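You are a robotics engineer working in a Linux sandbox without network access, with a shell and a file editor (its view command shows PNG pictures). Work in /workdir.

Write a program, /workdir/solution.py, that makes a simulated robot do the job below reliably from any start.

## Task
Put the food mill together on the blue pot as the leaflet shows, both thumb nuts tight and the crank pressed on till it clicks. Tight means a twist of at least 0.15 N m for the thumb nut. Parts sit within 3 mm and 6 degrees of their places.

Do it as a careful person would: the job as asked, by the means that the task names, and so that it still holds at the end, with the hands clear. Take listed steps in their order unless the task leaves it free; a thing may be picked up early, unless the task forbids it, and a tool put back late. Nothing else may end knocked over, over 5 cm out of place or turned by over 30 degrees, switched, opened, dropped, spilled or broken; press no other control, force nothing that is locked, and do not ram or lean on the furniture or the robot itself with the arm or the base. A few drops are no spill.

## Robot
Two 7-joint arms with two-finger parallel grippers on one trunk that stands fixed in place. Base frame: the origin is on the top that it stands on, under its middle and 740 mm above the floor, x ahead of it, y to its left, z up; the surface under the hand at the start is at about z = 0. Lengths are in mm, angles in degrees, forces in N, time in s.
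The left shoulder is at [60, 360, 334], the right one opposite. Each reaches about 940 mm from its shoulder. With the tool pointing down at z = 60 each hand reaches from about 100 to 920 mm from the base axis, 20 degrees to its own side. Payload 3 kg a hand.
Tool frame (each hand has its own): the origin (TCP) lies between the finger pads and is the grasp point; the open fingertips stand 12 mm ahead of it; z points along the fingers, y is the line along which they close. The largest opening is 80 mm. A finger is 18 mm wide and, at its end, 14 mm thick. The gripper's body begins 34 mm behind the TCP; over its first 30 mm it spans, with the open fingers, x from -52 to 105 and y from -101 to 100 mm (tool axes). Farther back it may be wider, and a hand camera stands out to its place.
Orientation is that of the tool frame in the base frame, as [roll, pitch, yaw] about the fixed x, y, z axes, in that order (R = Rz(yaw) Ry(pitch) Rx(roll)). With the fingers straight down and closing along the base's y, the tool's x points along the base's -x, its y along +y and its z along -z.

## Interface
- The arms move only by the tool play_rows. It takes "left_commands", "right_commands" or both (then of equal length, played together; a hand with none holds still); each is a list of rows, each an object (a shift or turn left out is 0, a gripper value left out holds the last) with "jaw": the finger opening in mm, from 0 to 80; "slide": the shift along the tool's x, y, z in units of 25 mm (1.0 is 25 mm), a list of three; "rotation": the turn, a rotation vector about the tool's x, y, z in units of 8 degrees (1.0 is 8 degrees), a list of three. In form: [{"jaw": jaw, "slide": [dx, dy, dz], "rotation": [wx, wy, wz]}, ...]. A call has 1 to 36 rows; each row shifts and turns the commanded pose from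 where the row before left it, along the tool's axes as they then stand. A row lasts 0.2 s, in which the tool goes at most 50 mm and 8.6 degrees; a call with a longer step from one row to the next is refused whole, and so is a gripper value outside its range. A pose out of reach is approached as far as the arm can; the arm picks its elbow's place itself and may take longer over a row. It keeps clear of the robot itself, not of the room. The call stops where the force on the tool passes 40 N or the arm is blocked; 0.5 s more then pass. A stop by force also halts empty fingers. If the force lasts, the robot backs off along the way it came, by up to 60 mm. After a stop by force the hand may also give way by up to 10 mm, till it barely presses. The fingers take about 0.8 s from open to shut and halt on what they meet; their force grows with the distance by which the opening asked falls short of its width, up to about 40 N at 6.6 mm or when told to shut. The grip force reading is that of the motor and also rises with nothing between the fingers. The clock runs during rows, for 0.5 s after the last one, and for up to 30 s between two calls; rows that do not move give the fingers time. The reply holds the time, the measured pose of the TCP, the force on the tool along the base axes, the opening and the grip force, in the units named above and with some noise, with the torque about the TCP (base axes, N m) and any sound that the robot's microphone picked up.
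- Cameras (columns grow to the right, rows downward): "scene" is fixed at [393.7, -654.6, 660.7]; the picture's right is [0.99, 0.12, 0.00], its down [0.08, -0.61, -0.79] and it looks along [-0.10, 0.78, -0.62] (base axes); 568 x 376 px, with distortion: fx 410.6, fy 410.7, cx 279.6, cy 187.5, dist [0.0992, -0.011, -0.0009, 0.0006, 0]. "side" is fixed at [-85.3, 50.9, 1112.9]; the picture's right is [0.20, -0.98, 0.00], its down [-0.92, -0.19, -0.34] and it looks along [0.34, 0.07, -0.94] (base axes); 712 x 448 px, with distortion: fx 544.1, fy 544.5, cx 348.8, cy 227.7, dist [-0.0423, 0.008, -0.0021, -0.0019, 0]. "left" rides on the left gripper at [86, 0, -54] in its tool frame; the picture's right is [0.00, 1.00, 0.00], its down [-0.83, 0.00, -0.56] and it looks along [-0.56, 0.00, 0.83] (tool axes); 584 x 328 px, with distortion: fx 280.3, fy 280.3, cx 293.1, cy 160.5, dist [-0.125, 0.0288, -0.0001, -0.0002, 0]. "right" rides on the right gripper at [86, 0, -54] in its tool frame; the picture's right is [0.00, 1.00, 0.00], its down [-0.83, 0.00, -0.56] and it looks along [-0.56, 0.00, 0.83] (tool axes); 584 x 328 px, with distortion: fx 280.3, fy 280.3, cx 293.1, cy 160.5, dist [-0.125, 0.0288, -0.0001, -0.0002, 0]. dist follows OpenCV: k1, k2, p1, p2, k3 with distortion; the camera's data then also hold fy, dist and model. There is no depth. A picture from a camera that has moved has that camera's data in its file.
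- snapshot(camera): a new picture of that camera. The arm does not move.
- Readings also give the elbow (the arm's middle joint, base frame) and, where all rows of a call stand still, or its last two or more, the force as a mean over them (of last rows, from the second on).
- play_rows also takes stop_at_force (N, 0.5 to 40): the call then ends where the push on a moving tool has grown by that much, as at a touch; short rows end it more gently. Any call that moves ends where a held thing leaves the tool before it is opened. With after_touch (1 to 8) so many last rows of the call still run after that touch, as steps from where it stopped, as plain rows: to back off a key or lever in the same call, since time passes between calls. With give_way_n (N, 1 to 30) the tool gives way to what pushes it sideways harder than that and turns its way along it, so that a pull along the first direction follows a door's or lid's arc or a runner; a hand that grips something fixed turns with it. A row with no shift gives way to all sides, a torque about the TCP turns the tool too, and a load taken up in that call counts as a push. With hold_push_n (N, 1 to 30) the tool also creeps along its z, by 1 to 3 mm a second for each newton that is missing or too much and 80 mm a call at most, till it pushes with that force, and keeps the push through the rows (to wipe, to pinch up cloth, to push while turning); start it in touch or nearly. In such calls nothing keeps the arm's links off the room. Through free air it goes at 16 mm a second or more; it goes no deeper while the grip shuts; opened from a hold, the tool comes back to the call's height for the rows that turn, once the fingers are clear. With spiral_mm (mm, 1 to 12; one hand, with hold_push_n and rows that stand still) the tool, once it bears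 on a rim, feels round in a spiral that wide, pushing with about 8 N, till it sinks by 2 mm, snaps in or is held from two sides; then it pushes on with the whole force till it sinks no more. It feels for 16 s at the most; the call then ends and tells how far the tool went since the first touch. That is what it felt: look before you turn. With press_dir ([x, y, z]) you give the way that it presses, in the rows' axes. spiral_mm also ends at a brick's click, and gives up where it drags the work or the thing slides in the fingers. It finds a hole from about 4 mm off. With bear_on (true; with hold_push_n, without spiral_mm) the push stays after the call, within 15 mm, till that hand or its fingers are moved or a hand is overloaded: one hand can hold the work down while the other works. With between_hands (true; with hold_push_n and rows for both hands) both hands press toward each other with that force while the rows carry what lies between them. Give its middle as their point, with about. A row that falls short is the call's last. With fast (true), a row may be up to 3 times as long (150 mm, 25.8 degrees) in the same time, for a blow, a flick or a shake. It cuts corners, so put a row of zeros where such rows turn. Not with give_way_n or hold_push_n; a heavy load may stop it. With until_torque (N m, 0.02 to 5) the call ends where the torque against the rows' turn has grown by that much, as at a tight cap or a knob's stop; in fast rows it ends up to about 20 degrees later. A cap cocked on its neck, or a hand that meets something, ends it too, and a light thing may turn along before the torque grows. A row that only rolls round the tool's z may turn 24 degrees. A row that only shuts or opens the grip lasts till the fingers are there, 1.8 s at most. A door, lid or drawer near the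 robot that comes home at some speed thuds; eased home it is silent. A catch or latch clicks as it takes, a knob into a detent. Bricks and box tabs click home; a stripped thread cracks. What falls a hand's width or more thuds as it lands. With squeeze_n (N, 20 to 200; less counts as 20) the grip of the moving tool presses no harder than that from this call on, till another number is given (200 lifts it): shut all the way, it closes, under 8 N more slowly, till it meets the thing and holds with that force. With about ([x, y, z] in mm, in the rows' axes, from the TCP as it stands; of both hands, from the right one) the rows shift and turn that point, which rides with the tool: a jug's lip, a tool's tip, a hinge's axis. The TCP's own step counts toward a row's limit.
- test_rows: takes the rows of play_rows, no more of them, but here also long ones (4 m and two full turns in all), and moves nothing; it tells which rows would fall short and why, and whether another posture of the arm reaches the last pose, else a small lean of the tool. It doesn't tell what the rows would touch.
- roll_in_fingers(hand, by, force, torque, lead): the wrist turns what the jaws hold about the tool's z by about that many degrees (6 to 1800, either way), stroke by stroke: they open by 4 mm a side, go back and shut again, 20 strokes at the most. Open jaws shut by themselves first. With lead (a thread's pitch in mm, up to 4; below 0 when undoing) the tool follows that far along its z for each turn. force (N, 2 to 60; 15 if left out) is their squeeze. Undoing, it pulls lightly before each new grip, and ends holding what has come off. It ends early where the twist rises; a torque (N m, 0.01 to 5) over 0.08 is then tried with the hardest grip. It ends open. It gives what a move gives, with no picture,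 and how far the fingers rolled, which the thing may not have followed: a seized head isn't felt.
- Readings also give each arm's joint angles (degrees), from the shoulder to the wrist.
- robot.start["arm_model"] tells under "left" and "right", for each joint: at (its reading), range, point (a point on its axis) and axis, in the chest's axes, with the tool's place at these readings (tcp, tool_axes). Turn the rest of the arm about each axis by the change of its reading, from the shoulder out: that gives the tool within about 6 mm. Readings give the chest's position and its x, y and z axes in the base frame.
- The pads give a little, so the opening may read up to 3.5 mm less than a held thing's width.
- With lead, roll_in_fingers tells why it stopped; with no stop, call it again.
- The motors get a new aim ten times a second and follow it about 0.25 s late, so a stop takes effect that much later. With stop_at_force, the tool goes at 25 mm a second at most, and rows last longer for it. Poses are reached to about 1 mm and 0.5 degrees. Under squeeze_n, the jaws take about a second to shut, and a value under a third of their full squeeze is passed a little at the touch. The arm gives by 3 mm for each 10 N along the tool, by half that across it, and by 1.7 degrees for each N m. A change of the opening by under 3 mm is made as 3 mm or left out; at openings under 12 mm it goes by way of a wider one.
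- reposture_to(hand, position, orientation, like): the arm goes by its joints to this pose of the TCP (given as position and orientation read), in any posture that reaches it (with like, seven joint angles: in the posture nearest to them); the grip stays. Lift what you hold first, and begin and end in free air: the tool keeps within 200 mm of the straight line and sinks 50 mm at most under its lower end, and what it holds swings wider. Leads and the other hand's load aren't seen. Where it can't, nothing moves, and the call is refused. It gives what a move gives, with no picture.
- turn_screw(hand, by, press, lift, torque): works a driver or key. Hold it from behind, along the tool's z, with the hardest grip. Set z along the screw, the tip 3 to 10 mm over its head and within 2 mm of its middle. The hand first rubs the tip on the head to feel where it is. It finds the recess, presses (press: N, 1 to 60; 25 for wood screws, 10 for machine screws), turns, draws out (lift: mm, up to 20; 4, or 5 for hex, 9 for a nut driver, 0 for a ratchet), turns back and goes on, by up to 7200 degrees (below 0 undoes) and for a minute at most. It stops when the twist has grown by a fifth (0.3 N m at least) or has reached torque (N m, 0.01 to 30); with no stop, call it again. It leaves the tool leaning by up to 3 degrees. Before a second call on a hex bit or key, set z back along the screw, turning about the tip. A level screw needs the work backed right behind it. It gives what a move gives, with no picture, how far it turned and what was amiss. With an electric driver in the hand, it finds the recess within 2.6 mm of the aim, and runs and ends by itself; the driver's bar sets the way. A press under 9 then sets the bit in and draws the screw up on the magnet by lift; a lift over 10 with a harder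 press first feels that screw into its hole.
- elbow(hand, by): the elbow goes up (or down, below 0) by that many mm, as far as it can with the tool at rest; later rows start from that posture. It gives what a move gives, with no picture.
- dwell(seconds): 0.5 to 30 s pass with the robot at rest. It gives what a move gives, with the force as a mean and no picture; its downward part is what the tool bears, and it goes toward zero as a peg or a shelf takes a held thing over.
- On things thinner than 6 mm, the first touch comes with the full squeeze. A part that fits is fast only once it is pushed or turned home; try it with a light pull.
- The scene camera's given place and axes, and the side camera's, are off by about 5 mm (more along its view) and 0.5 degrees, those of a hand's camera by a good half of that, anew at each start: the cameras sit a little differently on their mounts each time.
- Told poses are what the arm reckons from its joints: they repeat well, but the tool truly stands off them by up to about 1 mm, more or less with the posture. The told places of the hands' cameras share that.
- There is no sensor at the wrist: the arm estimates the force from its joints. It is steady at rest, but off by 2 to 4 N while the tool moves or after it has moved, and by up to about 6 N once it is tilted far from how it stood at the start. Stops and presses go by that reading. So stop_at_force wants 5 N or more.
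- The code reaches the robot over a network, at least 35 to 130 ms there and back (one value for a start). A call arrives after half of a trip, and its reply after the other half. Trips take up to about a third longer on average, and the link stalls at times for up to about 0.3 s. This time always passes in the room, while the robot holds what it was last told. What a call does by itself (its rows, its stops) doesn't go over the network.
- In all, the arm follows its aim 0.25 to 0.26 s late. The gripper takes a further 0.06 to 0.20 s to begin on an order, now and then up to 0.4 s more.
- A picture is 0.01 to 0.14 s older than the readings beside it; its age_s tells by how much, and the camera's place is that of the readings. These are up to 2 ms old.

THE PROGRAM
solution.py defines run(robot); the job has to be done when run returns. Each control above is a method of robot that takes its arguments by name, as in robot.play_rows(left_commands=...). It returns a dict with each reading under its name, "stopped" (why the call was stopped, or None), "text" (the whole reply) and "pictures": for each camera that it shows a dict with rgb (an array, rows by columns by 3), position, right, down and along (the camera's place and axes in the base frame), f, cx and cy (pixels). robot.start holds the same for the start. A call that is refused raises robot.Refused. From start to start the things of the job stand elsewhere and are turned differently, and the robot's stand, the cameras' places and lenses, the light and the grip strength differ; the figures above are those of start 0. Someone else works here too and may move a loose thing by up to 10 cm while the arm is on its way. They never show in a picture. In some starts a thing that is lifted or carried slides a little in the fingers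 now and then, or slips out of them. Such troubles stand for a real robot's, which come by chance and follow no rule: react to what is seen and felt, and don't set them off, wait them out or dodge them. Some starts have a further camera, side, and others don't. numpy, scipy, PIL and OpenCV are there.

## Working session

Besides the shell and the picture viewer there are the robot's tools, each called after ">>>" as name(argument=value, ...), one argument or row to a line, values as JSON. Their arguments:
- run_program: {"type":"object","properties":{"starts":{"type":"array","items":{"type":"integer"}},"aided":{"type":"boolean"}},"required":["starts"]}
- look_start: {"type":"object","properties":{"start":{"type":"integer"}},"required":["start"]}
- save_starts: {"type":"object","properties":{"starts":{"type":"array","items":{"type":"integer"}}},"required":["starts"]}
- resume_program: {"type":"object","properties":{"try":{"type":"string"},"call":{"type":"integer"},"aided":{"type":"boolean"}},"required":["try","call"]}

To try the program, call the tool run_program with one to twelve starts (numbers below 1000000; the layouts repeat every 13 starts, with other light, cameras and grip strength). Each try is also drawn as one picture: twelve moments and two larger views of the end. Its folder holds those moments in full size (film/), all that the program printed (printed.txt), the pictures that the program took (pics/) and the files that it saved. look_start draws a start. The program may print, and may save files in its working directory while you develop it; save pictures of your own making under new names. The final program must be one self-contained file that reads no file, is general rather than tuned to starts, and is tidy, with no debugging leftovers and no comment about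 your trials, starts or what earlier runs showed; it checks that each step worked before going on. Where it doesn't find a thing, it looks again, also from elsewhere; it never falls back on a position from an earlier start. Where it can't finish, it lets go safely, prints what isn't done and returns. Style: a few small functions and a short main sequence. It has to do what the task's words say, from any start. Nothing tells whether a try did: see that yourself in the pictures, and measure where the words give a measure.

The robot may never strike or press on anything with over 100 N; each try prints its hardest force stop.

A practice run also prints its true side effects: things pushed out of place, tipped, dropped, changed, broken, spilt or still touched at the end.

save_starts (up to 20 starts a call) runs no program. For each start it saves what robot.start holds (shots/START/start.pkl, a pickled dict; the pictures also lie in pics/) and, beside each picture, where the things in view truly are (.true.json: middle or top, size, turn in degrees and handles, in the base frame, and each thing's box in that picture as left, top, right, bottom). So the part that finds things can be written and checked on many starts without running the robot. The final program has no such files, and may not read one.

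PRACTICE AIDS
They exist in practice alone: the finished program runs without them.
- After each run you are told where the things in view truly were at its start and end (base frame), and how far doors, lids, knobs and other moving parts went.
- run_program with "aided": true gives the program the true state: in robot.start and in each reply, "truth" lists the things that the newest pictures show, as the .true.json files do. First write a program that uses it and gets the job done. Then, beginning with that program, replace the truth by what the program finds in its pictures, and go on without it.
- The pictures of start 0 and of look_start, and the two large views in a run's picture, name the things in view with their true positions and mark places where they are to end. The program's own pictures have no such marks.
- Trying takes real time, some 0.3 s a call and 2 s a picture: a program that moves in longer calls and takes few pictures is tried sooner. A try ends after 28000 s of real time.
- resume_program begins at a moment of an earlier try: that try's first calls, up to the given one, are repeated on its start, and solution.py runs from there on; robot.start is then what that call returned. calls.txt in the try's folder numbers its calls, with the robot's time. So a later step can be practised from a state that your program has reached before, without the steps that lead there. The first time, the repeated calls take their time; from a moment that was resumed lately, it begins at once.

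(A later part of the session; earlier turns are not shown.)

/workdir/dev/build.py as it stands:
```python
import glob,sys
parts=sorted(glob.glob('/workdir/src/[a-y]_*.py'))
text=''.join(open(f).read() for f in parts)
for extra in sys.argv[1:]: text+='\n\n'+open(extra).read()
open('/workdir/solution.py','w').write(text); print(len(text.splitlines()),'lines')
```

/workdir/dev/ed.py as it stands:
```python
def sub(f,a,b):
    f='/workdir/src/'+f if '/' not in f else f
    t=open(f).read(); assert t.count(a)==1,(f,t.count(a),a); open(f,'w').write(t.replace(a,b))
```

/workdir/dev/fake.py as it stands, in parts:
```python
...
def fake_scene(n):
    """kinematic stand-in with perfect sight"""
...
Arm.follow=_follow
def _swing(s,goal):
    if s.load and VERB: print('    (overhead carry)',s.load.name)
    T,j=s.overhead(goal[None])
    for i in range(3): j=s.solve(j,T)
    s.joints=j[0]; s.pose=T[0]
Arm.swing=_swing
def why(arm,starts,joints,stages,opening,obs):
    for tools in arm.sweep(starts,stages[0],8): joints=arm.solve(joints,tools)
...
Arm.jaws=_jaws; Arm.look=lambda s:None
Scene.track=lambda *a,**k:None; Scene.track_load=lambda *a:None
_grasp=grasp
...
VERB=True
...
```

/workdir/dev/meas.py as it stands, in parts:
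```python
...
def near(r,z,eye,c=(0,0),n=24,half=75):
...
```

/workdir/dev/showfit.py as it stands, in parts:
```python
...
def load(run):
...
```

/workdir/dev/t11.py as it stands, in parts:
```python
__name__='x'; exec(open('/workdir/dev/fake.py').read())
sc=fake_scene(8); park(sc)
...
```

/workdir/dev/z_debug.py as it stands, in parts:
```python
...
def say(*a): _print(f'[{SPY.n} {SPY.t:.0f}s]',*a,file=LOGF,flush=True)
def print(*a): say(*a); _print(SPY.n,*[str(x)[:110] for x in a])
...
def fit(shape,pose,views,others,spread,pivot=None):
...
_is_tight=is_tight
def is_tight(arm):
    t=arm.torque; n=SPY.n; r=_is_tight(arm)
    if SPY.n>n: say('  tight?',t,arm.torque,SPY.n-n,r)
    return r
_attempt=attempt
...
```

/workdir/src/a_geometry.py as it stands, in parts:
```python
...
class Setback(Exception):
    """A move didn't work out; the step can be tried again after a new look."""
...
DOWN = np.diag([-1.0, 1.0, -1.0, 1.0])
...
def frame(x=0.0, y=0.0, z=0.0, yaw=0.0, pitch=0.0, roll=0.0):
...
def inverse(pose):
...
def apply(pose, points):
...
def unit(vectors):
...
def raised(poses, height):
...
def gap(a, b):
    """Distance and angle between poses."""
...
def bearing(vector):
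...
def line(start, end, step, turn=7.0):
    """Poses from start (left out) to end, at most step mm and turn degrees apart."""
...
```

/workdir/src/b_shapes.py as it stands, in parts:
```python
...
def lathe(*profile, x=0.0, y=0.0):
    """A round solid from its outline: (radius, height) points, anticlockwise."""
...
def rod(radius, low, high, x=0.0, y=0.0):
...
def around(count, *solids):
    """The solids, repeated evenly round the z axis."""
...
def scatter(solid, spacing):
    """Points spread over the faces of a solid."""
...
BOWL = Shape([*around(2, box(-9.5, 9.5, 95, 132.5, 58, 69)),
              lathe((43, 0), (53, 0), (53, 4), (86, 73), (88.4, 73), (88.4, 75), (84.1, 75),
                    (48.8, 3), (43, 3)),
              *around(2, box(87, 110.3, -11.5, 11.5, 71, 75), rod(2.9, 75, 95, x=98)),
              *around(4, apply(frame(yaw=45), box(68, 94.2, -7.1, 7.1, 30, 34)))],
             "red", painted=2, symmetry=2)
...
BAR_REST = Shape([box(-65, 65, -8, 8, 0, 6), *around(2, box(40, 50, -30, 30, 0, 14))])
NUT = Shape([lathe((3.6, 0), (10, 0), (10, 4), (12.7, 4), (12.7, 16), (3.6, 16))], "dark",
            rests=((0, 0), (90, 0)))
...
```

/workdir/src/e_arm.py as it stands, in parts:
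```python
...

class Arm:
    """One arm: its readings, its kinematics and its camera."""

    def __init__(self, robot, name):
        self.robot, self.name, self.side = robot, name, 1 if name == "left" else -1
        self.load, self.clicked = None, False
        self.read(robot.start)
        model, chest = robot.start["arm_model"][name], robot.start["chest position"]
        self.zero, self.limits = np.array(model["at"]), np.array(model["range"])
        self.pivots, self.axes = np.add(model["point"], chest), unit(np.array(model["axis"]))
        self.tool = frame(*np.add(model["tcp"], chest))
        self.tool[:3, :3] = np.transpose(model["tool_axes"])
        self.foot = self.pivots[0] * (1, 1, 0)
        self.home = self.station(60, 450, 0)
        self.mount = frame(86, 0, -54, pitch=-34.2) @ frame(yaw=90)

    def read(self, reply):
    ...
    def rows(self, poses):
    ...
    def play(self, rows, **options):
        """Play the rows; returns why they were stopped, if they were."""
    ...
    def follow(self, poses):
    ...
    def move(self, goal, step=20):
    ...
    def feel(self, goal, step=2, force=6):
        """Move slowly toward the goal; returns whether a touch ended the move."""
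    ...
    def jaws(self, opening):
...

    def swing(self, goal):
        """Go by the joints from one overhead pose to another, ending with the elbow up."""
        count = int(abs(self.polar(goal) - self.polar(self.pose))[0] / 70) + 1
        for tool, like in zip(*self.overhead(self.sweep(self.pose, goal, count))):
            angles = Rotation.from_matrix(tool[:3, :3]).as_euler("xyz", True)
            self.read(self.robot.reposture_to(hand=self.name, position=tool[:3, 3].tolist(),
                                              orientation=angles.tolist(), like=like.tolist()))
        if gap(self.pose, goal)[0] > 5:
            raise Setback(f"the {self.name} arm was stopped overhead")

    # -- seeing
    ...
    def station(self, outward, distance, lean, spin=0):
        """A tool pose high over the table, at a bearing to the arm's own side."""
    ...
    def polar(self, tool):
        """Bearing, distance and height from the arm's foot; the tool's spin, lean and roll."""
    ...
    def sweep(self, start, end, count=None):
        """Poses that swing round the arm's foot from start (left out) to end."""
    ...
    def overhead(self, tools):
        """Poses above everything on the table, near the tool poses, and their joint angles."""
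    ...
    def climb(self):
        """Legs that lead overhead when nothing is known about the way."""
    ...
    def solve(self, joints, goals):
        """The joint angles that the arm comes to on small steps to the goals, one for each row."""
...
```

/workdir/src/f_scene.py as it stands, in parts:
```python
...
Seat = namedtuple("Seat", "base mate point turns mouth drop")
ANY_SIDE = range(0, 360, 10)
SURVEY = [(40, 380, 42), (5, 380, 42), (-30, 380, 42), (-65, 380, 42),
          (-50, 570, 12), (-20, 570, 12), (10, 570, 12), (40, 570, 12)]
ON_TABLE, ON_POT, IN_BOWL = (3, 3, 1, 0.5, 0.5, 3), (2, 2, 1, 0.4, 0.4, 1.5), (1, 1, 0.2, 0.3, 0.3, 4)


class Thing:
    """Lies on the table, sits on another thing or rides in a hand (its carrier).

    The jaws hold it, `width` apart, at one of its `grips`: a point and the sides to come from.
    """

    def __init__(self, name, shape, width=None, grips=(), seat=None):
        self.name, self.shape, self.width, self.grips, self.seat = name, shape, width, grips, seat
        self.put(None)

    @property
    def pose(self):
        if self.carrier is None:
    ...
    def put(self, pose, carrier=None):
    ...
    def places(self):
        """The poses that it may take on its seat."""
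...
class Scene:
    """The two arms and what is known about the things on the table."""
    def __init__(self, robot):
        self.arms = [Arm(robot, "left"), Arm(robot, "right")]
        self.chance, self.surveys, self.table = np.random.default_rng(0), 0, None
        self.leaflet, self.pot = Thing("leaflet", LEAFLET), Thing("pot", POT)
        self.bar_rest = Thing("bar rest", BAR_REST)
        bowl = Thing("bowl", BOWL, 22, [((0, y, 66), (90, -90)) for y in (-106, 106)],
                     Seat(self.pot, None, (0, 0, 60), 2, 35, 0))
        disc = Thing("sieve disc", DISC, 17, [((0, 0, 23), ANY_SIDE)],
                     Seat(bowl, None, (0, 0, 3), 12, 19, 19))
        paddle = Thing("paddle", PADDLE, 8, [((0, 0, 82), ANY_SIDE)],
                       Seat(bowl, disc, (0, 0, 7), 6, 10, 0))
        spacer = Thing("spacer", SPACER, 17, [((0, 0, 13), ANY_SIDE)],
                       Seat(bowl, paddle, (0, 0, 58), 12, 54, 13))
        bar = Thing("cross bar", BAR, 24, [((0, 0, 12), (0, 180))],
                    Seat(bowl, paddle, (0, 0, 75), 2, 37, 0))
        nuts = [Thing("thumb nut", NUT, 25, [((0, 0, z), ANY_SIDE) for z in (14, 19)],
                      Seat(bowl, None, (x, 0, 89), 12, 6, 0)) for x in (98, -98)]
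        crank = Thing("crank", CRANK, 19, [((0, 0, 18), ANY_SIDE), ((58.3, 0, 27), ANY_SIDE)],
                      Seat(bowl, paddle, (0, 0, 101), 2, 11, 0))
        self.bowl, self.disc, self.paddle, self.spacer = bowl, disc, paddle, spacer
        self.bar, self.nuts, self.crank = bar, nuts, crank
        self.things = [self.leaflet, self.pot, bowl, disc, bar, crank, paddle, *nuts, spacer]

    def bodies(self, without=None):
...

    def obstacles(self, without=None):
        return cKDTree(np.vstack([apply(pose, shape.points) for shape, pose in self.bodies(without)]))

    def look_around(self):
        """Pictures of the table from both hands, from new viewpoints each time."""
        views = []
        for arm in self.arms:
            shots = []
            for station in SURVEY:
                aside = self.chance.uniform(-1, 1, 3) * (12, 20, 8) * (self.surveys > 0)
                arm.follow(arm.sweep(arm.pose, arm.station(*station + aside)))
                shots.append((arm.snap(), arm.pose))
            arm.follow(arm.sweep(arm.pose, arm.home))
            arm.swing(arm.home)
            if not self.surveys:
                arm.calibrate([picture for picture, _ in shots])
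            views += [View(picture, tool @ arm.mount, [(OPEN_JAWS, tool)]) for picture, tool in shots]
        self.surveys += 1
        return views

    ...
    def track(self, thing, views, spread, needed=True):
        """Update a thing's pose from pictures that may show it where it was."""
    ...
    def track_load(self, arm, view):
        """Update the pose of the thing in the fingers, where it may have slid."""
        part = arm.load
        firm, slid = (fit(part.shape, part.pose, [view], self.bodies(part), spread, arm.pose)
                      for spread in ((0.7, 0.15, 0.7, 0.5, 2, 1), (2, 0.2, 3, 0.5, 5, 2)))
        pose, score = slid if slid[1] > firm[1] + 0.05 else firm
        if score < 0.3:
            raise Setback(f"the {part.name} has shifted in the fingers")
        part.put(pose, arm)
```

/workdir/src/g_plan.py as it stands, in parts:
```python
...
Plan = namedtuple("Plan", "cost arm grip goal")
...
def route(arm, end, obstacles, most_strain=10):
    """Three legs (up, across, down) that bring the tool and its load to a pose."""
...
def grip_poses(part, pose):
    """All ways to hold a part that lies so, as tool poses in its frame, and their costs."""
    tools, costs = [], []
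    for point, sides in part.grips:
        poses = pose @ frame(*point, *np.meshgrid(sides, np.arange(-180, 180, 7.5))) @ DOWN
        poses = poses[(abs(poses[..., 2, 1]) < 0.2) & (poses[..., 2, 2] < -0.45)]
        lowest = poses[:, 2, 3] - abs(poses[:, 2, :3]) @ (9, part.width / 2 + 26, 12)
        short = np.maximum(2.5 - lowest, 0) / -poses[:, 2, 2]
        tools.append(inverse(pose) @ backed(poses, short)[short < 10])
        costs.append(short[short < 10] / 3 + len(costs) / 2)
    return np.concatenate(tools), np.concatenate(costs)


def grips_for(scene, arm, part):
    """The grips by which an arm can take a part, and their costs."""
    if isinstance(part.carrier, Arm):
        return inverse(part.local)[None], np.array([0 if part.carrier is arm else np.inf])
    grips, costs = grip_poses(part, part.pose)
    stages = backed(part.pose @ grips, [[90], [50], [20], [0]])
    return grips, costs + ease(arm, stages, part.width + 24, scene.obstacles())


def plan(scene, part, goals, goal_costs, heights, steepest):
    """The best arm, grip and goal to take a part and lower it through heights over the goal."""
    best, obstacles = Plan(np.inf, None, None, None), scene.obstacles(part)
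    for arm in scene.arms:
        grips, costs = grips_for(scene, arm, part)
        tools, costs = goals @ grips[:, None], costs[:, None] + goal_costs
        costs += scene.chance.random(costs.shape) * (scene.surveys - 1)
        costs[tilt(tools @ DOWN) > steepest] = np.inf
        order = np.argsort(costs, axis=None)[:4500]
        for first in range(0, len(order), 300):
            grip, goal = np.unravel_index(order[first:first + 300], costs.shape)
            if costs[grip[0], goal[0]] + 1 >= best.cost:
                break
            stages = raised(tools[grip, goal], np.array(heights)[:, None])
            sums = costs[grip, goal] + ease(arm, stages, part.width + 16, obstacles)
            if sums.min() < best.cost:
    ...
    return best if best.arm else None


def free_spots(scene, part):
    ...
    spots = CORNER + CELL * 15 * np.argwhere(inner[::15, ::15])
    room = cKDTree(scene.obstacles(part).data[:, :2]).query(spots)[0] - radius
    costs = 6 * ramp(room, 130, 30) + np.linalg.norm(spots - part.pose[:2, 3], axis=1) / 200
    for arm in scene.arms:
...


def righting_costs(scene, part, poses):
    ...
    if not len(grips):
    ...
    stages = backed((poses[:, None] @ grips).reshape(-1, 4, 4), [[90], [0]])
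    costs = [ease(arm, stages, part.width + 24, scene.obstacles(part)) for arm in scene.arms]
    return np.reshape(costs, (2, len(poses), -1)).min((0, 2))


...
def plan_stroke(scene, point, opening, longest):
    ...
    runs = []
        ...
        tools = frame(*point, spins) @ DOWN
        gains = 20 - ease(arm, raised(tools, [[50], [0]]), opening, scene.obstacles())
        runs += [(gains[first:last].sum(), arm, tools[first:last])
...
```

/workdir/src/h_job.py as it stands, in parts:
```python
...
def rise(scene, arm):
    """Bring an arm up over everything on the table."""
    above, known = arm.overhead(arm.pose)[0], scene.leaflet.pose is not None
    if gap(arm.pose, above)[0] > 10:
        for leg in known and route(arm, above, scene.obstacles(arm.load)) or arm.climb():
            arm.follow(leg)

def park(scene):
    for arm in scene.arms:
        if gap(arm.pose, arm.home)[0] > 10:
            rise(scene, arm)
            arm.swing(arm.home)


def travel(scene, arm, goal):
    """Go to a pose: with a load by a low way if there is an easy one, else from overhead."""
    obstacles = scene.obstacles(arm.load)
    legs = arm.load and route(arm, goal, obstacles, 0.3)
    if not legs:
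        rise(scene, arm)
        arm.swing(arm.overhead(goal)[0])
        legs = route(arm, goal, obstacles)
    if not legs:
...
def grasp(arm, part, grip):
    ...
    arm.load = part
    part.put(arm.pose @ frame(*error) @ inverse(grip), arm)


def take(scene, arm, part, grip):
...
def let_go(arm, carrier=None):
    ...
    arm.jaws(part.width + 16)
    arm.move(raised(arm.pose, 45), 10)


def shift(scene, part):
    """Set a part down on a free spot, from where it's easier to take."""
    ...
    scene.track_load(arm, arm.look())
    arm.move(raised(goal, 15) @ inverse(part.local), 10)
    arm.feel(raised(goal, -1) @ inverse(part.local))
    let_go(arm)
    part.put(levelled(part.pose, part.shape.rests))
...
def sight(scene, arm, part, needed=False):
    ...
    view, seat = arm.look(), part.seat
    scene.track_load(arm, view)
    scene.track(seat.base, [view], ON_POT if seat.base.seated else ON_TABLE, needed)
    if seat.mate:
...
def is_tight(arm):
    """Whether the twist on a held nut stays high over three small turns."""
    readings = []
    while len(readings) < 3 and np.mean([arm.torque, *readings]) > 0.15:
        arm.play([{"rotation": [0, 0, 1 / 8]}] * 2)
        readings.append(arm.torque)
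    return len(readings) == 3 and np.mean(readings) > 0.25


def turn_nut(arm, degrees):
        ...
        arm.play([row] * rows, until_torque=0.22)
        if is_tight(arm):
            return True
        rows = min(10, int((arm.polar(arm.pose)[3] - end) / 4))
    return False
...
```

```bash
cd /workdir && cp -r src src_bak1 && cat > /tmp/e1.py <<'EOF'
exec(open('/workdir/dev/ed.py').read())
# nut model
sub('b_shapes.py','lathe((3.6, 0), (10, 0), (10, 4), (12.7, 4), (12.7, 16), (3.6, 16))','lathe((3.6, 0), (7.7, 0), (7.7, 5), (12.7, 5), (12.7, 16), (3.6, 16))')
# keep-out and stow
sub('e_arm.py','''class Arm:
    """One arm''','''def keep_out(side):
    """Points round the robot's body and the other, stowed arm, which an arm is not let near."""
    column = lathe((0, 60), (78, 60), (98, 110), (98, 190), (80, 400), (0, 400))
    stowed = [column, rod(78, 425, 720), *around(2, rod(87, 245, 425, 54, -45 * side))]
    solids = [rod(45, 115, 700), column + (60, 360 * side, 0),
              *(solid + (60, -360 * side, 0) for solid in stowed)]
    return np.vstack([scatter(solid, 10) for solid in solids])


class Arm:
    """One arm''')
sub('e_arm.py','''        self.load, self.clicked = None, False
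''','''        self.load, self.held, self.clicked = None, None, False
''')
sub('e_arm.py','''        self.home = self.station(60, 450, 0)
''','''        self.home, self.keep_out = self.station(60, 560, 0), keep_out(self.side)
''')
sub('e_arm.py','''    def swing(self, goal):
        """Go by the joints from one overhead pose to another, ending with the elbow up."""
        count = int(abs(self.polar(goal) - self.polar(self.pose))[0] / 70) + 1
        for tool, like in zip(*self.overhead(self.sweep(self.pose, goal, count))):
            angles = Rotation.from_matrix(tool[:3, :3]).as_euler("xyz", True)
            self.read(self.robot.reposture_to(hand=self.name, position=tool[:3, 3].tolist(),
                                              orientation=angles.tolist(), like=like.tolist()))
        if gap(self.pose, goal)[0] > 5:
            raise Setback(f"the {self.name} arm was stopped overhead")
''','''    def reposture(self, goal, joints):
        angles = Rotation.from_matrix(goal[:3, :3]).as_euler("xyz", True)
        self.read(self.robot.reposture_to(hand=self.name, position=goal[:3, 3].tolist(),
                                          orientation=angles.tolist(), like=joints.tolist()))
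        if gap(self.pose, goal)[0] > 5:
            raise Setback(f"the {self.name} arm was stopped overhead")

    def swing(self, goal):
        """Go by the joints from one overhead pose to that near the goal, with the elbow up."""
        count = int(abs(self.polar(goal) - self.polar(self.pose))[0] / 70) + 1
        for tool, joints in zip(*self.overhead(self.sweep(self.pose, goal, count))):
            self.reposture(tool, joints)

    def stow(self):
        """Go from overhead to the side, with the shoulder's bulge turned from the work."""
        self.swing(self.home)
        self.reposture(self.home, np.array([-130, 0, 70, 110, 0, 70, 0]))

    @property
    def stowed(self):
        return gap(self.pose, self.home)[0] < 10
''')
sub('f_scene.py','''    def obstacles(self, without=None):
        return cKDTree(np.vstack([apply(pose, shape.points) for shape, pose in self.bodies(without)]))
''','''    def obstacles(self, arm, without=None):
        clouds = [apply(pose, shape.points) for shape, pose in self.bodies(without)]
        return cKDTree(np.vstack([*clouds, arm.keep_out]))
''')
sub('f_scene.py','''            shots = []
            for station''','''            shots = []
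            arm.swing(arm.home)
            for station''')
sub('f_scene.py','''            arm.follow(arm.sweep(arm.pose, arm.home))
            arm.swing(arm.home)
''','''            arm.follow(arm.sweep(arm.pose, arm.overhead(arm.home)[0]))
            arm.stow()
''')
sub('f_scene.py','''        """Update the pose of the thing in the fingers, where it may have slid."""
        part = arm.load
        firm, slid = (fit(part.shape, part.pose, [view], self.bodies(part), spread, arm.pose)
                      for spread in ((0.7, 0.15, 0.7, 0.5, 2, 1), (2, 0.2, 3, 0.5, 5, 2)))
        pose, score = slid if slid[1] > firm[1] + 0.05 else firm
        if score < 0.3:
            raise Setback(f"the {part.name} has shifted in the fingers")
        part.put(pose, arm)
''','''        """Update the pose of the thing in the fingers; returns whether it was made out."""
        part, start = arm.load, arm.pose @ arm.held
        fits = [fit(part.shape, start, [view], self.bodies(part), spread, arm.pose)
                for spread in IN_HAND]
        best = np.argmax([score - 0.05 * i for i, (_, score) in enumerate(fits)])
        pose, score = fits[best]
        if score > 0.3:
            part.put(pose, arm)
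            arm.held = part.local if best else arm.held
        return score > 0.3
''')
sub('f_scene.py','''(1, 1, 0.2, 0.3, 0.3, 4)
''','''(1, 1, 0.2, 0.3, 0.3, 4)
# A held thing may sit firm, or have slid, or have swung round the line between the pads.
IN_HAND = (0.7, 0.15, 0.7, 0.5, 2, 1), (2, 0.2, 3, 0.5, 5, 2), (3, 0.2, 4, 0.5, 18, 2)
''')
# grips as frames
sub('f_scene.py','''    The jaws hold it, `width` apart, at one of its `grips`: a point and the sides to come from.
''','''    The jaws hold it, `width` apart, at one of its `grips`: a frame and the sides to come from.
''')
sub('f_scene.py','''        bowl = Thing("bowl", BOWL, 22, [((0, y, 66), (90, -90)) for y in (-106, 106)],
                     Seat(self.pot, None, (0, 0, 60), 2, 35, 0))
''','''        walls = frame(yaw=[35, 55, 125, 145, 215, 235, 305, 325]) @ frame(0, 80.7, 65, roll=-26)
        bowl = Thing("bowl", BOWL, 3, [(walls, (0, 180))], Seat(self.pot, None, (0, 0, 60), 2, 35, 0))
''')
t=open('/workdir/src/f_scene.py').read()
import re
t=re.sub(r'\(\(0, 0, (\w+)\), (ANY_SIDE|\(0, 180\))\)',r'(frame(z=\1), \2)',t).replace('((58.3, 0, 27), ANY_SIDE)','(frame(58.3, 0, 27), ANY_SIDE)')
t=re.sub(r'\(frame\(z=(\w+)\), ANY_SIDE\)',r'frame(z=\1) @ ANY_SIDE',t).replace('(frame(58.3, 0, 27), ANY_SIDE)','frame(58.3, 0, 27) @ ANY_SIDE')
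t=t.replace('(frame(z=12), (0, 180))','frame(z=12) @ TWO_SIDES').replace('[(walls, (0, 180))]','[np.concatenate(walls[:, None] @ TWO_SIDES)]')
t=t.replace('ANY_SIDE = range(0, 360, 10)','ANY_SIDE, TWO_SIDES = frame(yaw=np.arange(0, 360, 10)), frame(yaw=[0, 180])')
t=t.replace('at one of its `grips`: a frame and the sides to come from.','along the y axis of one of the frames in `grips`.')
open('/workdir/src/f_scene.py','w').write(t)
sub('g_plan.py','''    for point, sides in part.grips:
        poses = pose @ frame(*point, *np.meshgrid(sides, np.arange(-180, 180, 7.5))) @ DOWN
        poses = poses[(abs(poses[..., 2, 1]) < 0.2) & (poses[..., 2, 2] < -0.45)]
''','''    for frames in part.grips:
        poses = pose @ frames @ frame(pitch=np.arange(-180, 180, 7.5)[:, None]) @ DOWN
        poses = poses[(abs(poses[..., 2, 1] - frames[:, 2, 1]) < 0.2) & (poses[..., 2, 2] < -0.45)]
''')
sub('g_plan.py','part.width + 24, scene.obstacles())','part.width + 24, scene.obstacles(arm))')
sub('g_plan.py','''    best, obstacles = Plan(np.inf, None, None, None), scene.obstacles(part)
    for arm in scene.arms:
        grips, costs = grips_for(scene, arm, part)
''','''    best = Plan(np.inf, None, None, None)
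    for arm in scene.arms:
        (grips, costs), obstacles = grips_for(scene, arm, part), scene.obstacles(arm, part)
''')
sub('g_plan.py','''    room = cKDTree(scene.obstacles(part).data[:, :2]).query(spots)[0] - radius
''','''    room = cKDTree(scene.points(part)[:, :2]).query(spots)[0] - radius
''')
sub('f_scene.py','''    def obstacles(self, arm, without=None):
        clouds = [apply(pose, shape.points) for shape, pose in self.bodies(without)]
        return cKDTree(np.vstack([*clouds, arm.keep_out]))
''','''    def points(self, without):
        return np.vstack([apply(pose, shape.points) for shape, pose in self.bodies(without)])

    def obstacles(self, arm, without=None):
        return cKDTree(np.vstack([self.points(without), arm.keep_out]))
''')
sub('g_plan.py','scene.obstacles(part)) for arm','scene.obstacles(arm, part)) for arm')
sub('g_plan.py','opening, scene.obstacles())','opening, scene.obstacles(arm))')
sub('h_job.py','''    if gap(arm.pose, above)[0] > 10:
        for leg in known and route(arm, above, scene.obstacles(arm.load)) or arm.climb():
''','''    if gap(arm.pose, above)[0] > 10 and not arm.stowed:
        for leg in known and route(arm, above, scene.obstacles(arm, arm.load)) or arm.climb():
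''')
sub('h_job.py','''        if gap(arm.pose, arm.home)[0] > 10:
            rise(scene, arm)
            arm.swing(arm.home)
''','''        if not arm.stowed:
            rise(scene, arm)
            arm.stow()
''')
sub('h_job.py','''    obstacles = scene.obstacles(arm.load)
''','''    obstacles = scene.obstacles(arm, arm.load)
''')
sub('h_job.py','''        arm.swing(arm.overhead(goal)[0])
''','''        arm.swing(goal)
''')
sub('h_job.py','''    part.put(arm.pose @ frame(*error) @ inverse(grip), arm)
''','''    part.put(arm.pose @ frame(*error) @ inverse(grip), arm)
    arm.held = part.local
''')
sub('h_job.py','''    arm.move(raised(arm.pose, 45), 10)


def shift''','''    arm.move(arm.pose @ frame(*arm.pose[2, :3] * (45, 0, 45)), 10)


def shift''')
sub('h_job.py','''    scene.track_load(arm, view)
    scene.track(seat.base''','''    if not scene.track_load(arm, view):
        raise Setback(f"the {part.name} has shifted in the fingers")
    scene.track(seat.base''')
sub('h_job.py','''    arm.move(raised(goal, 15) @ inverse(part.local), 10)
    arm.feel(raised(goal, -1) @ inverse(part.local))
''','''    arm.feel(raised(goal, -1) @ inverse(part.local))
''')
sub('h_job.py','''    """Whether the twist on a held nut stays high over three small turns."""
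    readings = []
    while len(readings) < 3 and np.mean([arm.torque, *readings]) > 0.15:
        arm.play([{"rotation": [0, 0, 1 / 8]}] * 2)
        readings.append(arm.torque)
    return len(readings) == 3 and np.mean(readings) > 0.25
''','''    """Let go of a nut, and tell by the fall of the twist on the hand whether it is tight."""
    twisting = arm.torque
    arm.jaws(40)
    return twisting - arm.torque > 0.22
''')
sub('h_job.py','''        if is_tight(arm):
            return True
''','''        if arm.torque > 0.2:
            if is_tight(arm):
                return True
            arm.jaws(0)
''')
EOF
python /tmp/e1.py && sed -n 1,75p src/f_scene.py
```

```text
# ---------------------------------------------------------------- the scene

# A seat lies at `point` of its base, at any of `turns` even turns. The part meets its
# `mate` `mouth` mm above the seat and is let go `drop` mm above it.
Seat = namedtuple("Seat", "base mate point turns mouth drop")
ANY_SIDE, TWO_SIDES = frame(yaw=np.arange(0, 360, 10)), frame(yaw=[0, 180])
SURVEY = [(40, 380, 42), (5, 380, 42), (-30, 380, 42), (-65, 380, 42),
          (-50, 570, 12), (-20, 570, 12), (10, 570, 12), (40, 570, 12)]
ON_TABLE, ON_POT, IN_BOWL = (3, 3, 1, 0.5, 0.5, 3), (2, 2, 1, 0.4, 0.4, 1.5), (1, 1, 0.2, 0.3, 0.3, 4)
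# A held thing may sit firm, or have slid, or have swung round the line between the pads.
IN_HAND = (0.7, 0.15, 0.7, 0.5, 2, 1), (2, 0.2, 3, 0.5, 5, 2), (3, 0.2, 4, 0.5, 18, 2)


class Thing:
    """Lies on the table, sits on another thing or rides in a hand (its carrier).

    The jaws hold it, `width` apart, along the y axis of one of the frames in `grips`.
    """

    def __init__(self, name, shape, width=None, grips=(), seat=None):
        self.name, self.shape, self.width, self.grips, self.seat = name, shape, width, grips, seat
        self.put(None)

    @property
    def pose(self):
        if self.carrier is None:
            return self.local
        return None if self.carrier.pose is None else self.carrier.pose @ self.local

    @property
    def seated(self):
        return isinstance(self.carrier, Thing)

    @property
    def height(self):
        """Of its seat, over the table."""
        return self.seat.point[2] + self.seat.base.height if self.seat else 0

    def put(self, pose, carrier=None):
        self.carrier = carrier
        self.local = pose if carrier is None else inverse(carrier.pose) @ pose

    def places(self):
        """The poses that it may take on its seat."""
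        base, turns = self.seat.base.pose, np.arange(0, 360, 360 / self.seat.turns)
        middle = apply(base, np.array([self.seat.point]))[0]
        return frame(*middle, bearing(base[:3, 0]) + turns)


class Scene:
    """The two arms and what is known about the things on the table."""

    def __init__(self, robot):
        self.arms = [Arm(robot, "left"), Arm(robot, "right")]
        self.chance, self.surveys, self.table = np.random.default_rng(0), 0, None
        self.leaflet, self.pot = Thing("leaflet", LEAFLET), Thing("pot", POT)
        self.bar_rest = Thing("bar rest", BAR_REST)
        walls = frame(yaw=[35, 55, 125, 145, 215, 235, 305, 325]) @ frame(0, 80.7, 65, roll=-26)
        bowl = Thing("bowl", BOWL, 3, [np.concatenate(walls[:, None] @ TWO_SIDES)], Seat(self.pot, None, (0, 0, 60), 2, 35, 0))
        disc = Thing("sieve disc", DISC, 17, [frame(z=23) @ ANY_SIDE],
                     Seat(bowl, None, (0, 0, 3), 12, 19, 19))
        paddle = Thing("paddle", PADDLE, 8, [frame(z=82) @ ANY_SIDE],
                       Seat(bowl, disc, (0, 0, 7), 6, 10, 0))
        spacer = Thing("spacer", SPACER, 17, [frame(z=13) @ ANY_SIDE],
                       Seat(bowl, paddle, (0, 0, 58), 12, 54, 13))
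        bar = Thing("cross bar", BAR, 24, [frame(z=12) @ TWO_SIDES],
                    Seat(bowl, paddle, (0, 0, 75), 2, 37, 0))
        nuts = [Thing("thumb nut", NUT, 25, [frame(z=z) @ ANY_SIDE for z in (14, 19)],
                      Seat(bowl, None, (x, 0, 89), 12, 6, 0)) for x in (98, -98)]
        crank = Thing("crank", CRANK, 19, [frame(z=18) @ ANY_SIDE, frame(58.3, 0, 27) @ ANY_SIDE],
                      Seat(bowl, paddle, (0, 0, 101), 2, 11, 0))
        self.bowl, self.disc, self.paddle, self.spacer = bowl, disc, paddle, spacer
        self.bar, self.nuts, self.crank = bar, nuts, crank
```

```bash
cd /workdir && cat > /tmp/e2.py <<'EOF'
exec(open('/workdir/dev/ed.py').read())
sub('f_scene.py','''        walls = frame(yaw=[35, 55, 125, 145, 215, 235, 305, 325]) @ frame(0, 80.7, 65, roll=-26)
        bowl = Thing("bowl", BOWL, 3, [np.concatenate(walls[:, None] @ TWO_SIDES)], Seat(self.pot, None, (0, 0, 60), 2, 35, 0))
''','''        walls = frame(yaw=[35, 55, 125, 145, 215, 235, 305, 325]) @ frame(0, 80.7, 65, roll=-26)
        bowl = Thing("bowl", BOWL, 3, [np.concatenate(walls[:, None] @ TWO_SIDES)],
                     Seat(self.pot, None, (0, 0, 60), 2, 35, 0))
''')
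sub('/workdir/dev/fake.py','''def _swing(s,goal):
    if s.load and VERB: print('    (overhead carry)',s.load.name)
    T,j=s.overhead(goal[None])
    for i in range(3): j=s.solve(j,T)
    s.joints=j[0]; s.pose=T[0]
Arm.swing=_swing
''','''def _reposture(s,T,j):
    if s.load and VERB: print('    (overhead carry)',s.load.name)
    j=np.array(j,float)[None]
    for i in range(3): j=s.solve(j,T[None])
    s.joints=j[0]; s.pose=T
Arm.reposture=_reposture
''')
sub('/workdir/dev/fake.py','Scene.track_load=lambda *a:None','Scene.track_load=lambda *a:True')
sub('/workdir/dev/z_debug.py','''    t=arm.torque; n=SPY.n; r=_is_tight(arm)
    if SPY.n>n: say('  tight?',t,arm.torque,SPY.n-n,r)
''','''    t=arm.torque; f=SPY.last[arm.name+'_contact_force']; r=_is_tight(arm)
    say('  tight?',t,arm.torque,f'drop {t-arm.torque:.2f}',r,f,SPY.last[arm.name+'_contact_force'],'nutz',[round(x['centre'][2],1) for x in SPY.truth if 'nut' in x['name']])
''')
EOF
python /tmp/e2.py; export OMP_NUM_THREADS=1 OPENBLAS_NUM_THREADS=1; (python dev/fake.py 0 1 2 3 4 5 6 > /tmp/f1.txt 2>&1 &  python dev/fake.py 7 8 9 10 11 12 > /tmp/f2.txt 2>&1; wait); cat /tmp/f1.txt /tmp/f2.txt
```

```text
layout 0
    bowl seat 2.0s 7.6 right (r810 z65 s-39 l7) -> (r464 z125 s-40 l7)
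    (overhead carry) bowl
    sieve disc seat 2.9s None
    sieve disc shift 1.8s 14.1 left (r495 z23 s67 l22) -> (r457 z23 s-4 l22)
    spacer seat 4.8s 6.4 right (r537 z14 s118 l0) -> (r523 z132 s86 l0)
    stroke right 88 (r620 z158 s97 l0)
    bowl seat 1.3s 7.8 right (r488 z125 s-18 l7) -> (r488 z125 s-18 l7)
    crank seat 0.3s None
    crank shift 0.5s 17.8 left (r394 z19 s-163 l-31) -> (r566 z32 s-76 l60)
layout 1
    bowl seat 2.5s 7.4 left (r351 z65 s-59 l7) -> (r475 z125 s-87 l7)
    SETBACK there is no free way for the right hand
    bowl seat 1.9s 7.8 left (r420 z125 s-27 l7) -> (r420 z125 s-27 l7)
    crank seat 0.3s None
    crank shift 0.8s 22.6 left (r618 z19 s-205 l-31) -> (r464 z32 s29 l60)
layout 2
    thumb nut shift 8.8s 12.2 left (r417 z19 s-106 l15) -> (r672 z19 s15 l15)
    bowl seat 5.1s 7.4 right (r478 z65 s-21 l7) -> (r567 z125 s164 l7)
    bowl seat 2.8s 7.8 left (r620 z125 s-110 l7) -> (r620 z125 s-110 l7)
    crank seat 0.3s None
    crank shift 0.3s None
    crank shift 0.6s 21.1 left (r628 z17 s16 l6) -> (r615 z17 s-71 l6)
    crank seat 0.3s None
    crank shift 0.7s 23.6 left (r555 z19 s-69 l-31) -> (r673 z31 s108 l60)
layout 3
    bowl seat 1.1s 7.4 left (r829 z65 s-103 l7) -> (r583 z125 s-27 l7)
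    paddle seat 3.0s 6.6 right (r531 z82 s-107 l30) -> (r715 z149 s124 l30)
    bowl seat 1.7s 7.8 left (r565 z125 s45 l7) -> (r565 z125 s45 l7)
    crank seat 0.2s None
    crank shift 0.2s None
    crank shift 0.8s 15.0 right (r731 z16 s130 l1) -> (r771 z16 s-62 l1)
    crank seat 0.3s None
    crank shift 0.9s 19.2 left (r374 z19 s-172 l-31) -> (r409 z31 s103 l60)
layout 4
    bowl seat 2.1s 7.4 left (r776 z65 s-110 l7) -> (r509 z125 s-5 l7)
    thumb nut seat 5.6s 6.2 right (r442 z19 s-81 l22) -> (r657 z168 s76 l22)
    bowl seat 1.6s 7.8 left (r555 z125 s-28 l7) -> (r555 z125 s-28 l7)
    crank seat 0.3s None
    crank shift 0.3s None
    crank shift 0.9s 20.3 right (r557 z16 s-8 l1) -> (r563 z16 s-21 l1)
    crank seat 0.2s None
    crank shift 1.0s 23.4 right (r598 z19 s156 l-31) -> (r489 z31 s-113 l60)
layout 5
    bowl seat 4.6s 7.4 right (r491 z65 s104 l7) -> (r598 z125 s90 l7)
    bowl seat 2.9s 7.8 left (r603 z125 s-23 l7) -> (r603 z125 s-23 l7)
    crank seat 0.2s None
    crank shift 0.8s None
    crank shift 1.0s 16.2 left (r562 z16 s-117 l1) -> (r498 z16 s12 l1)
    crank seat 0.3s None
    crank shift 0.8s 20.2 left (r502 z19 s-167 l-31) -> (r540 z31 s106 l60)
layout 6
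    bowl seat 4.0s 7.4 right (r550 z65 s30 l7) -> (r626 z125 s26 l7)
    bowl seat 2.1s 7.8 right (r583 z125 s5 l7) -> (r583 z125 s5 l7)
    crank seat 0.2s None
    crank shift 1.2s 23.9 left (r502 z19 s-188 l-31) -> (r467 z32 s101 l60)
layout 7
    bowl seat 1.5s 7.9 right (r832 z65 s-53 l7) -> (r534 z125 s-23 l7)
    (overhead carry) bowl
    paddle seat 6.4s 6.1 right (r313 z82 s-14 l22) -> (r575 z149 s-108 l22)
    spacer seat 6.5s 11.1 right (r256 z17 s-9 l30) -> (r572 z135 s161 l30)
    spacer shift 1.9s 5.7 left (r716 z14 s42 l0) -> (r440 z14 s-34 l0)
    thumb nut seat 4.4s 10.8 right (r209 z19 s-19 l45) -> (r667 z168 s-92 l45)
    thumb nut shift 2.7s 5.7 left (r541 z14 s-6 l0) -> (r456 z15 s-74 l0)
    thumb nut seat 8.8s 8.2 right (r388 z19 s179 l-8) -> (r667 z168 s58 l-7)
    SETBACK no arm can work there
    bowl seat 1.3s 7.8 right (r561 z125 s-2 l7) -> (r561 z125 s-2 l7)
    crank seat 0.2s None
    crank shift 0.2s None
    crank shift 0.2s None
    crank shift 0.2s None
    crank shift 0.2s None
    SETBACK no arm can move the crank
layout 8
    thumb nut shift 9.4s 8.0 left (r687 z19 s44 l7) -> (r610 z19 s31 l8)
    bowl seat 2.9s 7.4 left (r400 z65 s-19 l7) -> (r600 z125 s16 l7)
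    sieve disc seat 1.3s None
    sieve disc shift 1.6s 10.4 left (r669 z23 s-29 l-15) -> (r456 z23 s-116 l-15)
    paddle seat 3.2s 6.4 right (r306 z82 s-5 l30) -> (r339 z149 s10 l30)
    spacer seat 2.6s 13.3 right (r195 z17 s-12 l45) -> (r343 z135 s-10 l45)
    spacer shift 1.6s 13.7 right (r195 z17 s-12 l45) -> (r560 z17 s-32 l45)
    cross bar seat 0.4s 8.3 right (r365 z26 s90 l22) -> (r339 z147 s-30 l22)
    thumb nut seat 7.3s 8.9 right (r497 z19 s-75 l30) -> (r258 z168 s-1 l30)
    bowl seat 1.6s 7.8 right (r413 z125 s114 l7) -> (r413 z125 s114 l7)
    crank seat 0.2s None
    crank shift 0.6s None
    crank shift 0.4s 14.4 right (r380 z16 s117 l1) -> (r652 z16 s-50 l1)
    crank seat 0.3s None
    crank shift 1.2s 13.6 left (r461 z19 s-158 l-31) -> (r505 z31 s115 l60)
layout 9
    bowl seat 4.4s 7.4 left (r786 z65 s59 l7) -> (r578 z125 s-3 l7)
    thumb nut seat 6.8s 7.7 left (r467 z19 s27 l-15) -> (r517 z168 s41 l-15)
    bowl seat 2.8s 7.8 right (r566 z125 s-11 l7) -> (r566 z125 s-11 l7)
    crank seat 0.2s None
    crank shift 0.2s None
    crank shift 1.0s 21.4 left (r361 z17 s-56 l6) -> (r488 z17 s-168 l6)
    crank seat 0.3s None
    crank shift 1.7s 22.9 left (r493 z19 s-174 l-31) -> (r524 z31 s60 l60)
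layout 10
    bowl seat 2.3s 7.4 left (r437 z65 s9 l7) -> (r646 z125 s26 l7)
    sieve disc seat 7.9s None
    sieve disc shift 5.2s 9.9 right (r291 z23 s2 l30) -> (r472 z23 s96 l30)
    paddle seat 4.2s 7.3 right (r466 z82 s-11 l30) -> (r270 z149 s5 l30)
    cross bar seat 0.4s 9.5 right (r424 z26 s-78 l30) -> (r270 z147 s-15 l30)
    cross bar shift 0.6s 8.3 right (r424 z26 s102 l0) -> (r522 z15 s77 l0)
    stroke left 72 (r662 z158 s-33 l0)
    bowl seat 1.4s 7.8 left (r646 z125 s26 l7) -> (r646 z125 s26 l7)
    crank seat 0.2s None
    crank shift 0.2s None
    crank shift 0.6s 19.7 right (r292 z17 s111 l-6) -> (r531 z17 s-56 l-6)
    (overhead carry) crank
    (overhead carry) crank
    crank seat 0.3s None
    crank shift 2.0s 14.4 left (r382 z19 s-143 l-31) -> (r444 z31 s50 l60)
layout 11
    bowl seat 1.9s 7.4 left (r386 z65 s-130 l7) -> (r366 z125 s-78 l7)
    thumb nut seat 3.7s 10.6 left (r575 z19 s106 l45) -> (r217 z168 s-1 l45)
    thumb nut shift 3.0s 10.0 left (r575 z19 s-54 l0) -> (r456 z19 s-79 l0)
    bowl seat 1.5s 7.8 right (r585 z125 s13 l7) -> (r585 z125 s13 l7)
    crank seat 0.2s None
    crank shift 0.6s 22.4 left (r620 z19 s-19 l-31) -> (r464 z32 s29 l60)
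layout 12
    bowl seat 1.7s 7.7 right (r820 z65 s-64 l13) -> (r543 z125 s-21 l13)
    spacer seat 3.1s 8.0 right (r718 z16 s152 l-7) -> (r584 z134 s-9 l-7)
    bowl seat 1.4s 7.8 right (r570 z125 s-3 l7) -> (r570 z125 s-3 l7)
    crank seat 0.3s None
    crank shift 0.3s None
    crank shift 0.5s 16.9 left (r484 z18 s89 l14) -> (r553 z18 s-173 l14)
    crank seat 0.3s None
    crank shift 1.5s 17.4 left (r559 z19 s-172 l-31) -> (r484 z31 s-74 l60)
```

```bash
cd /workdir && export OMP_NUM_THREADS=1 OPENBLAS_NUM_THREADS=1; cat > /tmp/l.py <<'EOF'
import sys; sys.argv=sys.argv[:1]
__name__='x'
exec(open('/workdir/dev/fake.py').read())
for n in range(13):
    sc=fake_scene(n); sc.bowl.put(sc.bowl.places()[0],sc.pot)
    out=[]
    for nut in sc.nuts:
        p=nut.places()[0][:2,3]; out.append(f'{p.round()} L{np.hypot(*(p-(60,360))):.0f} R{np.hypot(*(p-(60,-360))):.0f} P{np.hypot(*p):.0f}')
    print(n,out,'crank',sc.crank.pose[:2,3].round())
EOF
python /tmp/l.py; python dev/t15.py
```

```text
0 ['[169.  51.] L328 R425 P177', '[197. 245.] L179 R620 P314'] crank [129. -19.]
1 ['[427.  73.] L466 R567 P433', '[383. 263.] L337 R702 P465'] crank [ 274. -164.]
2 ['[370.  10.] L468 R483 P370', '[566.  -8.] L625 R616 P566'] crank [634.  67.]
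3 ['[525.  96.] L535 R651 P534', '[719.  68.] L721 R786 P722'] crank [335. 384.]
4 ['[518. 246.] L472 R759 P573', '[568.  56.] L592 R657 P571'] crank [519. -77.]
5 ['[ 470. -146.] L651 R462 P492', '[476.  50.] L519 R584 P479'] crank [584. 380.]
6 ['[616.  54.] L635 R693 P618', '[432. -14.] L527 R508 P432'] crank [524. 384.]
7 ['[216.  99.] L304 R485 P237', '[192. 293.] L148 R666 P351'] crank [130. -54.]
8 ['[ 455. -199.] L684 R427 P496', '[ 259. -195.] L590 R258 P324'] crank [ 331. -638.]
9 ['[603. -13.] L659 R644 P603', '[407. -23.] L517 R484 P408'] crank [430. 395.]
10 ['[ 416. -276.] L728 R366 P499', '[ 220. -282.] L662 R178 P358'] crank [ 318. -510.]
11 ['[305.  78.] L373 R502 P315', '[257. 268.] L218 R658 P372'] crank [ 282. -274.]
12 ['[266.  89.] L340 R494 P280', '[266. 285.] L219 R677 P390'] crank [146. -58.]
Counter({None: 156, 'the arm would meet the other arm': 137, "the arm would meet the robot's body": 31, 'joint 2, 4 at its end (1 is at the shoulder)': 13, 'the arm is stretched': 12, 'joint 4 at its end (1 is at the shoulder)': 7, 'joint 4, 7 at its end (1 is at the shoulder)': 4})
[]
[  60.  -360.   334.1] [0.85 0.53 0.  ] [  44.8  -341.41  659.84]
left 40 ok min [[72.0, 92.0, 97.0, 107.0], [83.0, 103.0, 116.0, 131.0], [77.0, 114.0, 125.0, 132.0], [153.0, 194.0, 211.0, 231.0]]
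   bad [ 61.  92.  99. 104. 110. 115.] [68  1  2] [[111, 150, 150, 214], [111, 149, 149, 223], [112, 152, 142, 189], [112, 151, 148, 214], [115, 151, 144, 185]]
left 60 ok min [[55.0, 75.0, 83.0, 91.0], [83.0, 103.0, 116.0, 131.0], [77.0, 114.0, 125.0, 132.0], [153.0, 194.0, 211.0, 231.0]]
   bad [41. 75. 81. 86. 91. 98.] [70  0  1] [[92, 149, 149, 223], [93, 149, 139, 174], [93, 151, 148, 214], [97, 128, 137, 278], [98, 151, 144, 185]]
left 80 ok min [[37.0, 59.0, 68.0, 73.0], [83.0, 103.0, 116.0, 131.0], [77.0, 114.0, 125.0, 132.0], [153.0, 194.0, 211.0, 231.0]]
   bad [22. 58. 63. 68. 74. 86.] [70  0  1] [[74, 151, 148, 214], [76, 149, 139, 174], [77, 139, 118, 222], [83, 151, 144, 185], [86, 128, 137, 278]]
[ 60.  360.  334.1] [-0.85  0.53 -0.  ] [ 45.11 340.62 659.78]
right 40 ok min [[75.0, 86.0, 97.0, 107.0], [69.0, 107.0, 112.0, 130.0], [73.0, 113.0, 117.0, 133.0], [152.0, 201.0, 212.0, 234.0]]
   bad [ 57.  86.  98. 104. 108. 123.] [58  5  3] [[110, 148, 139, 235], [110, 147, 144, 254], [110, 147, 146, 194], [111, 151, 133, 218], [123, 161, 161, 328]]
right 60 ok min [[56.0, 72.0, 82.0, 91.0], [69.0, 107.0, 112.0, 130.0], [73.0, 113.0, 117.0, 133.0], [152.0, 201.0, 212.0, 234.0]]
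   bad [ 47.  72.  83.  86.  91. 104.] [63  1  2] [[91, 139, 141, 252], [92, 147, 144, 254], [93, 150, 104, 147], [95, 99, 128, 291], [104, 161, 161, 328]]
right 80 ok min [[37.0, 57.0, 67.0, 75.0], [69.0, 107.0, 112.0, 130.0], [73.0, 113.0, 117.0, 133.0], [152.0, 201.0, 212.0, 234.0]]
   bad [29. 57. 66. 71. 74. 85.] [64  1  1] [[76, 139, 141, 252], [77, 127, 124, 204], [77, 122, 122, 233], [79, 99, 128, 291], [85, 161, 161, 328]]
```

```bash
cd /workdir && export OMP_NUM_THREADS=1 OPENBLAS_NUM_THREADS=1; cat > dev/x1.py <<'EOF'
def _run(robot):
    sc=Scene(robot); rng=np.random.default_rng(1); out=[]
    for arm in sc.arms:
        for leg in arm.climb(): arm.follow(leg)
        arm.stow(); print(arm.name,arm.joints,arm.pose[:3,3])
    for arm in sc.arms:
        other=sc.arms[arm is sc.arms[0]]
        for spin in (0,-50,-100,-150,50,100):
            arm.swing(arm.station(-50,450,0,spin))
            for k in range(130):
                if k%3==0: a=np.radians(rng.uniform(-90,10))*-arm.side; x,y=other.foot[:2]+rng.uniform(40,170)*np.array([np.cos(a),np.sin(a)])
                elif k%3==1: a=np.radians(rng.uniform(-70,70)); x,y=rng.uniform(50,130)*np.array([np.cos(a),np.sin(a)])
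                else: a=np.radians(rng.uniform(-80,30))*arm.side; x,y=arm.foot[:2]+rng.uniform(110,230)*np.array([np.cos(a),np.sin(a)])
                yaw=bearing(np.array([x,y])-arm.foot[:2])+arm.side*(spin+rng.uniform(-40,40))
                T=frame(x,y,rng.choice([20,20,80,130,160,160,200]),yaw,rng.choice([0,0,15,-15,30,-30,45]))@DOWN
                away=unit(np.r_[x,y,0]-(other.foot,np.zeros(3),arm.foot)[k%3])
                M=frame(*away*170)@T
                P=np.concatenate([arm.sweep(arm.pose,M,14),line(M,T,8)]); j=[arm.joints[None]]
                for p in P: j.append(arm.solve(arm.solve(j[-1],p[None]),p[None]))
                text=robot.test_rows(**{arm.name+'_commands':arm.rows(P)})['text']
                out.append(dict(arm=arm.name,P=P,j=np.vstack(j[1:]),text=text,other=other.joints))
        arm.stow()
    pickle.dump(dict(out=out,start=robot.start),open('probe.pkl','wb'))
EOF
python dev/build.py dev/z_debug.py dev/x1.py
```

```text
1418 lines
```

>>> run_program(
  starts=[0],
  aided=true,
)

```text
start 0: the program ran to its end; ended at 222 s after 1591 calls; force stops 0; side effects: none; picture: runs/034_start0/film.png
truly, at the start (base frame, mm): enamel pot middle [183.0, 148.0, 45.0], turned -98.0 degrees; mill bowl middle [364.0, 452.0, 48.0], turned 78.0 degrees; sieve disc middle [72.0, -135.0, 10.0], turned 88.0 degrees; mill paddle middle [326.0, -172.0, 52.0], turned -10.0 degrees; spacer sleeve middle [350.0, 93.0, 8.0], turned -25.0 degrees; cross bar middle [507.0, 53.0, 18.0], turned -80.0 degrees; thumb nut middle [356.0, 22.0, 8.0], turned 136.0 degrees; thumb nut middle [432.0, -220.0, 8.0], turned -8.0 degrees; mill crank middle [165.0, -17.0, 10.0], turned 36.0 degrees; leaflet middle [671.0, 127.0, 133.0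], turned -89.0 degrees; bar rest middle [507.0, 53.0, 7.0], turned -80.0 degrees
truly, at the end (base frame, mm): enamel pot middle [183.0, 148.0, 45.0], turned -98.0 degrees; mill bowl middle [364.0, 452.0, 48.0], turned 78.0 degrees; sieve disc middle [72.0, -135.0, 10.0], turned 88.0 degrees; mill paddle middle [326.0, -172.0, 52.0], turned -10.0 degrees; spacer sleeve middle [350.0, 93.0, 8.0], turned -25.0 degrees; cross bar middle [507.0, 53.0, 18.0], turned -80.0 degrees; thumb nut middle [356.0, 22.0, 8.0], turned 136.0 degrees; thumb nut middle [432.0, -220.0, 8.0], turned -8.0 degrees; mill crank middle [165.0, -17.0, 10.0], turned 36.0 degrees
5 left [-117.1    0.6   57.3  111.    -0.5   68.8    0.3] [339.7 845.1 379.7]
11 right [-115.6    0.9   55.9  110.8   -0.7   68.9    0.7] [ 340.6 -844.9  379.7]
1591 END real 654 cpu 74
```

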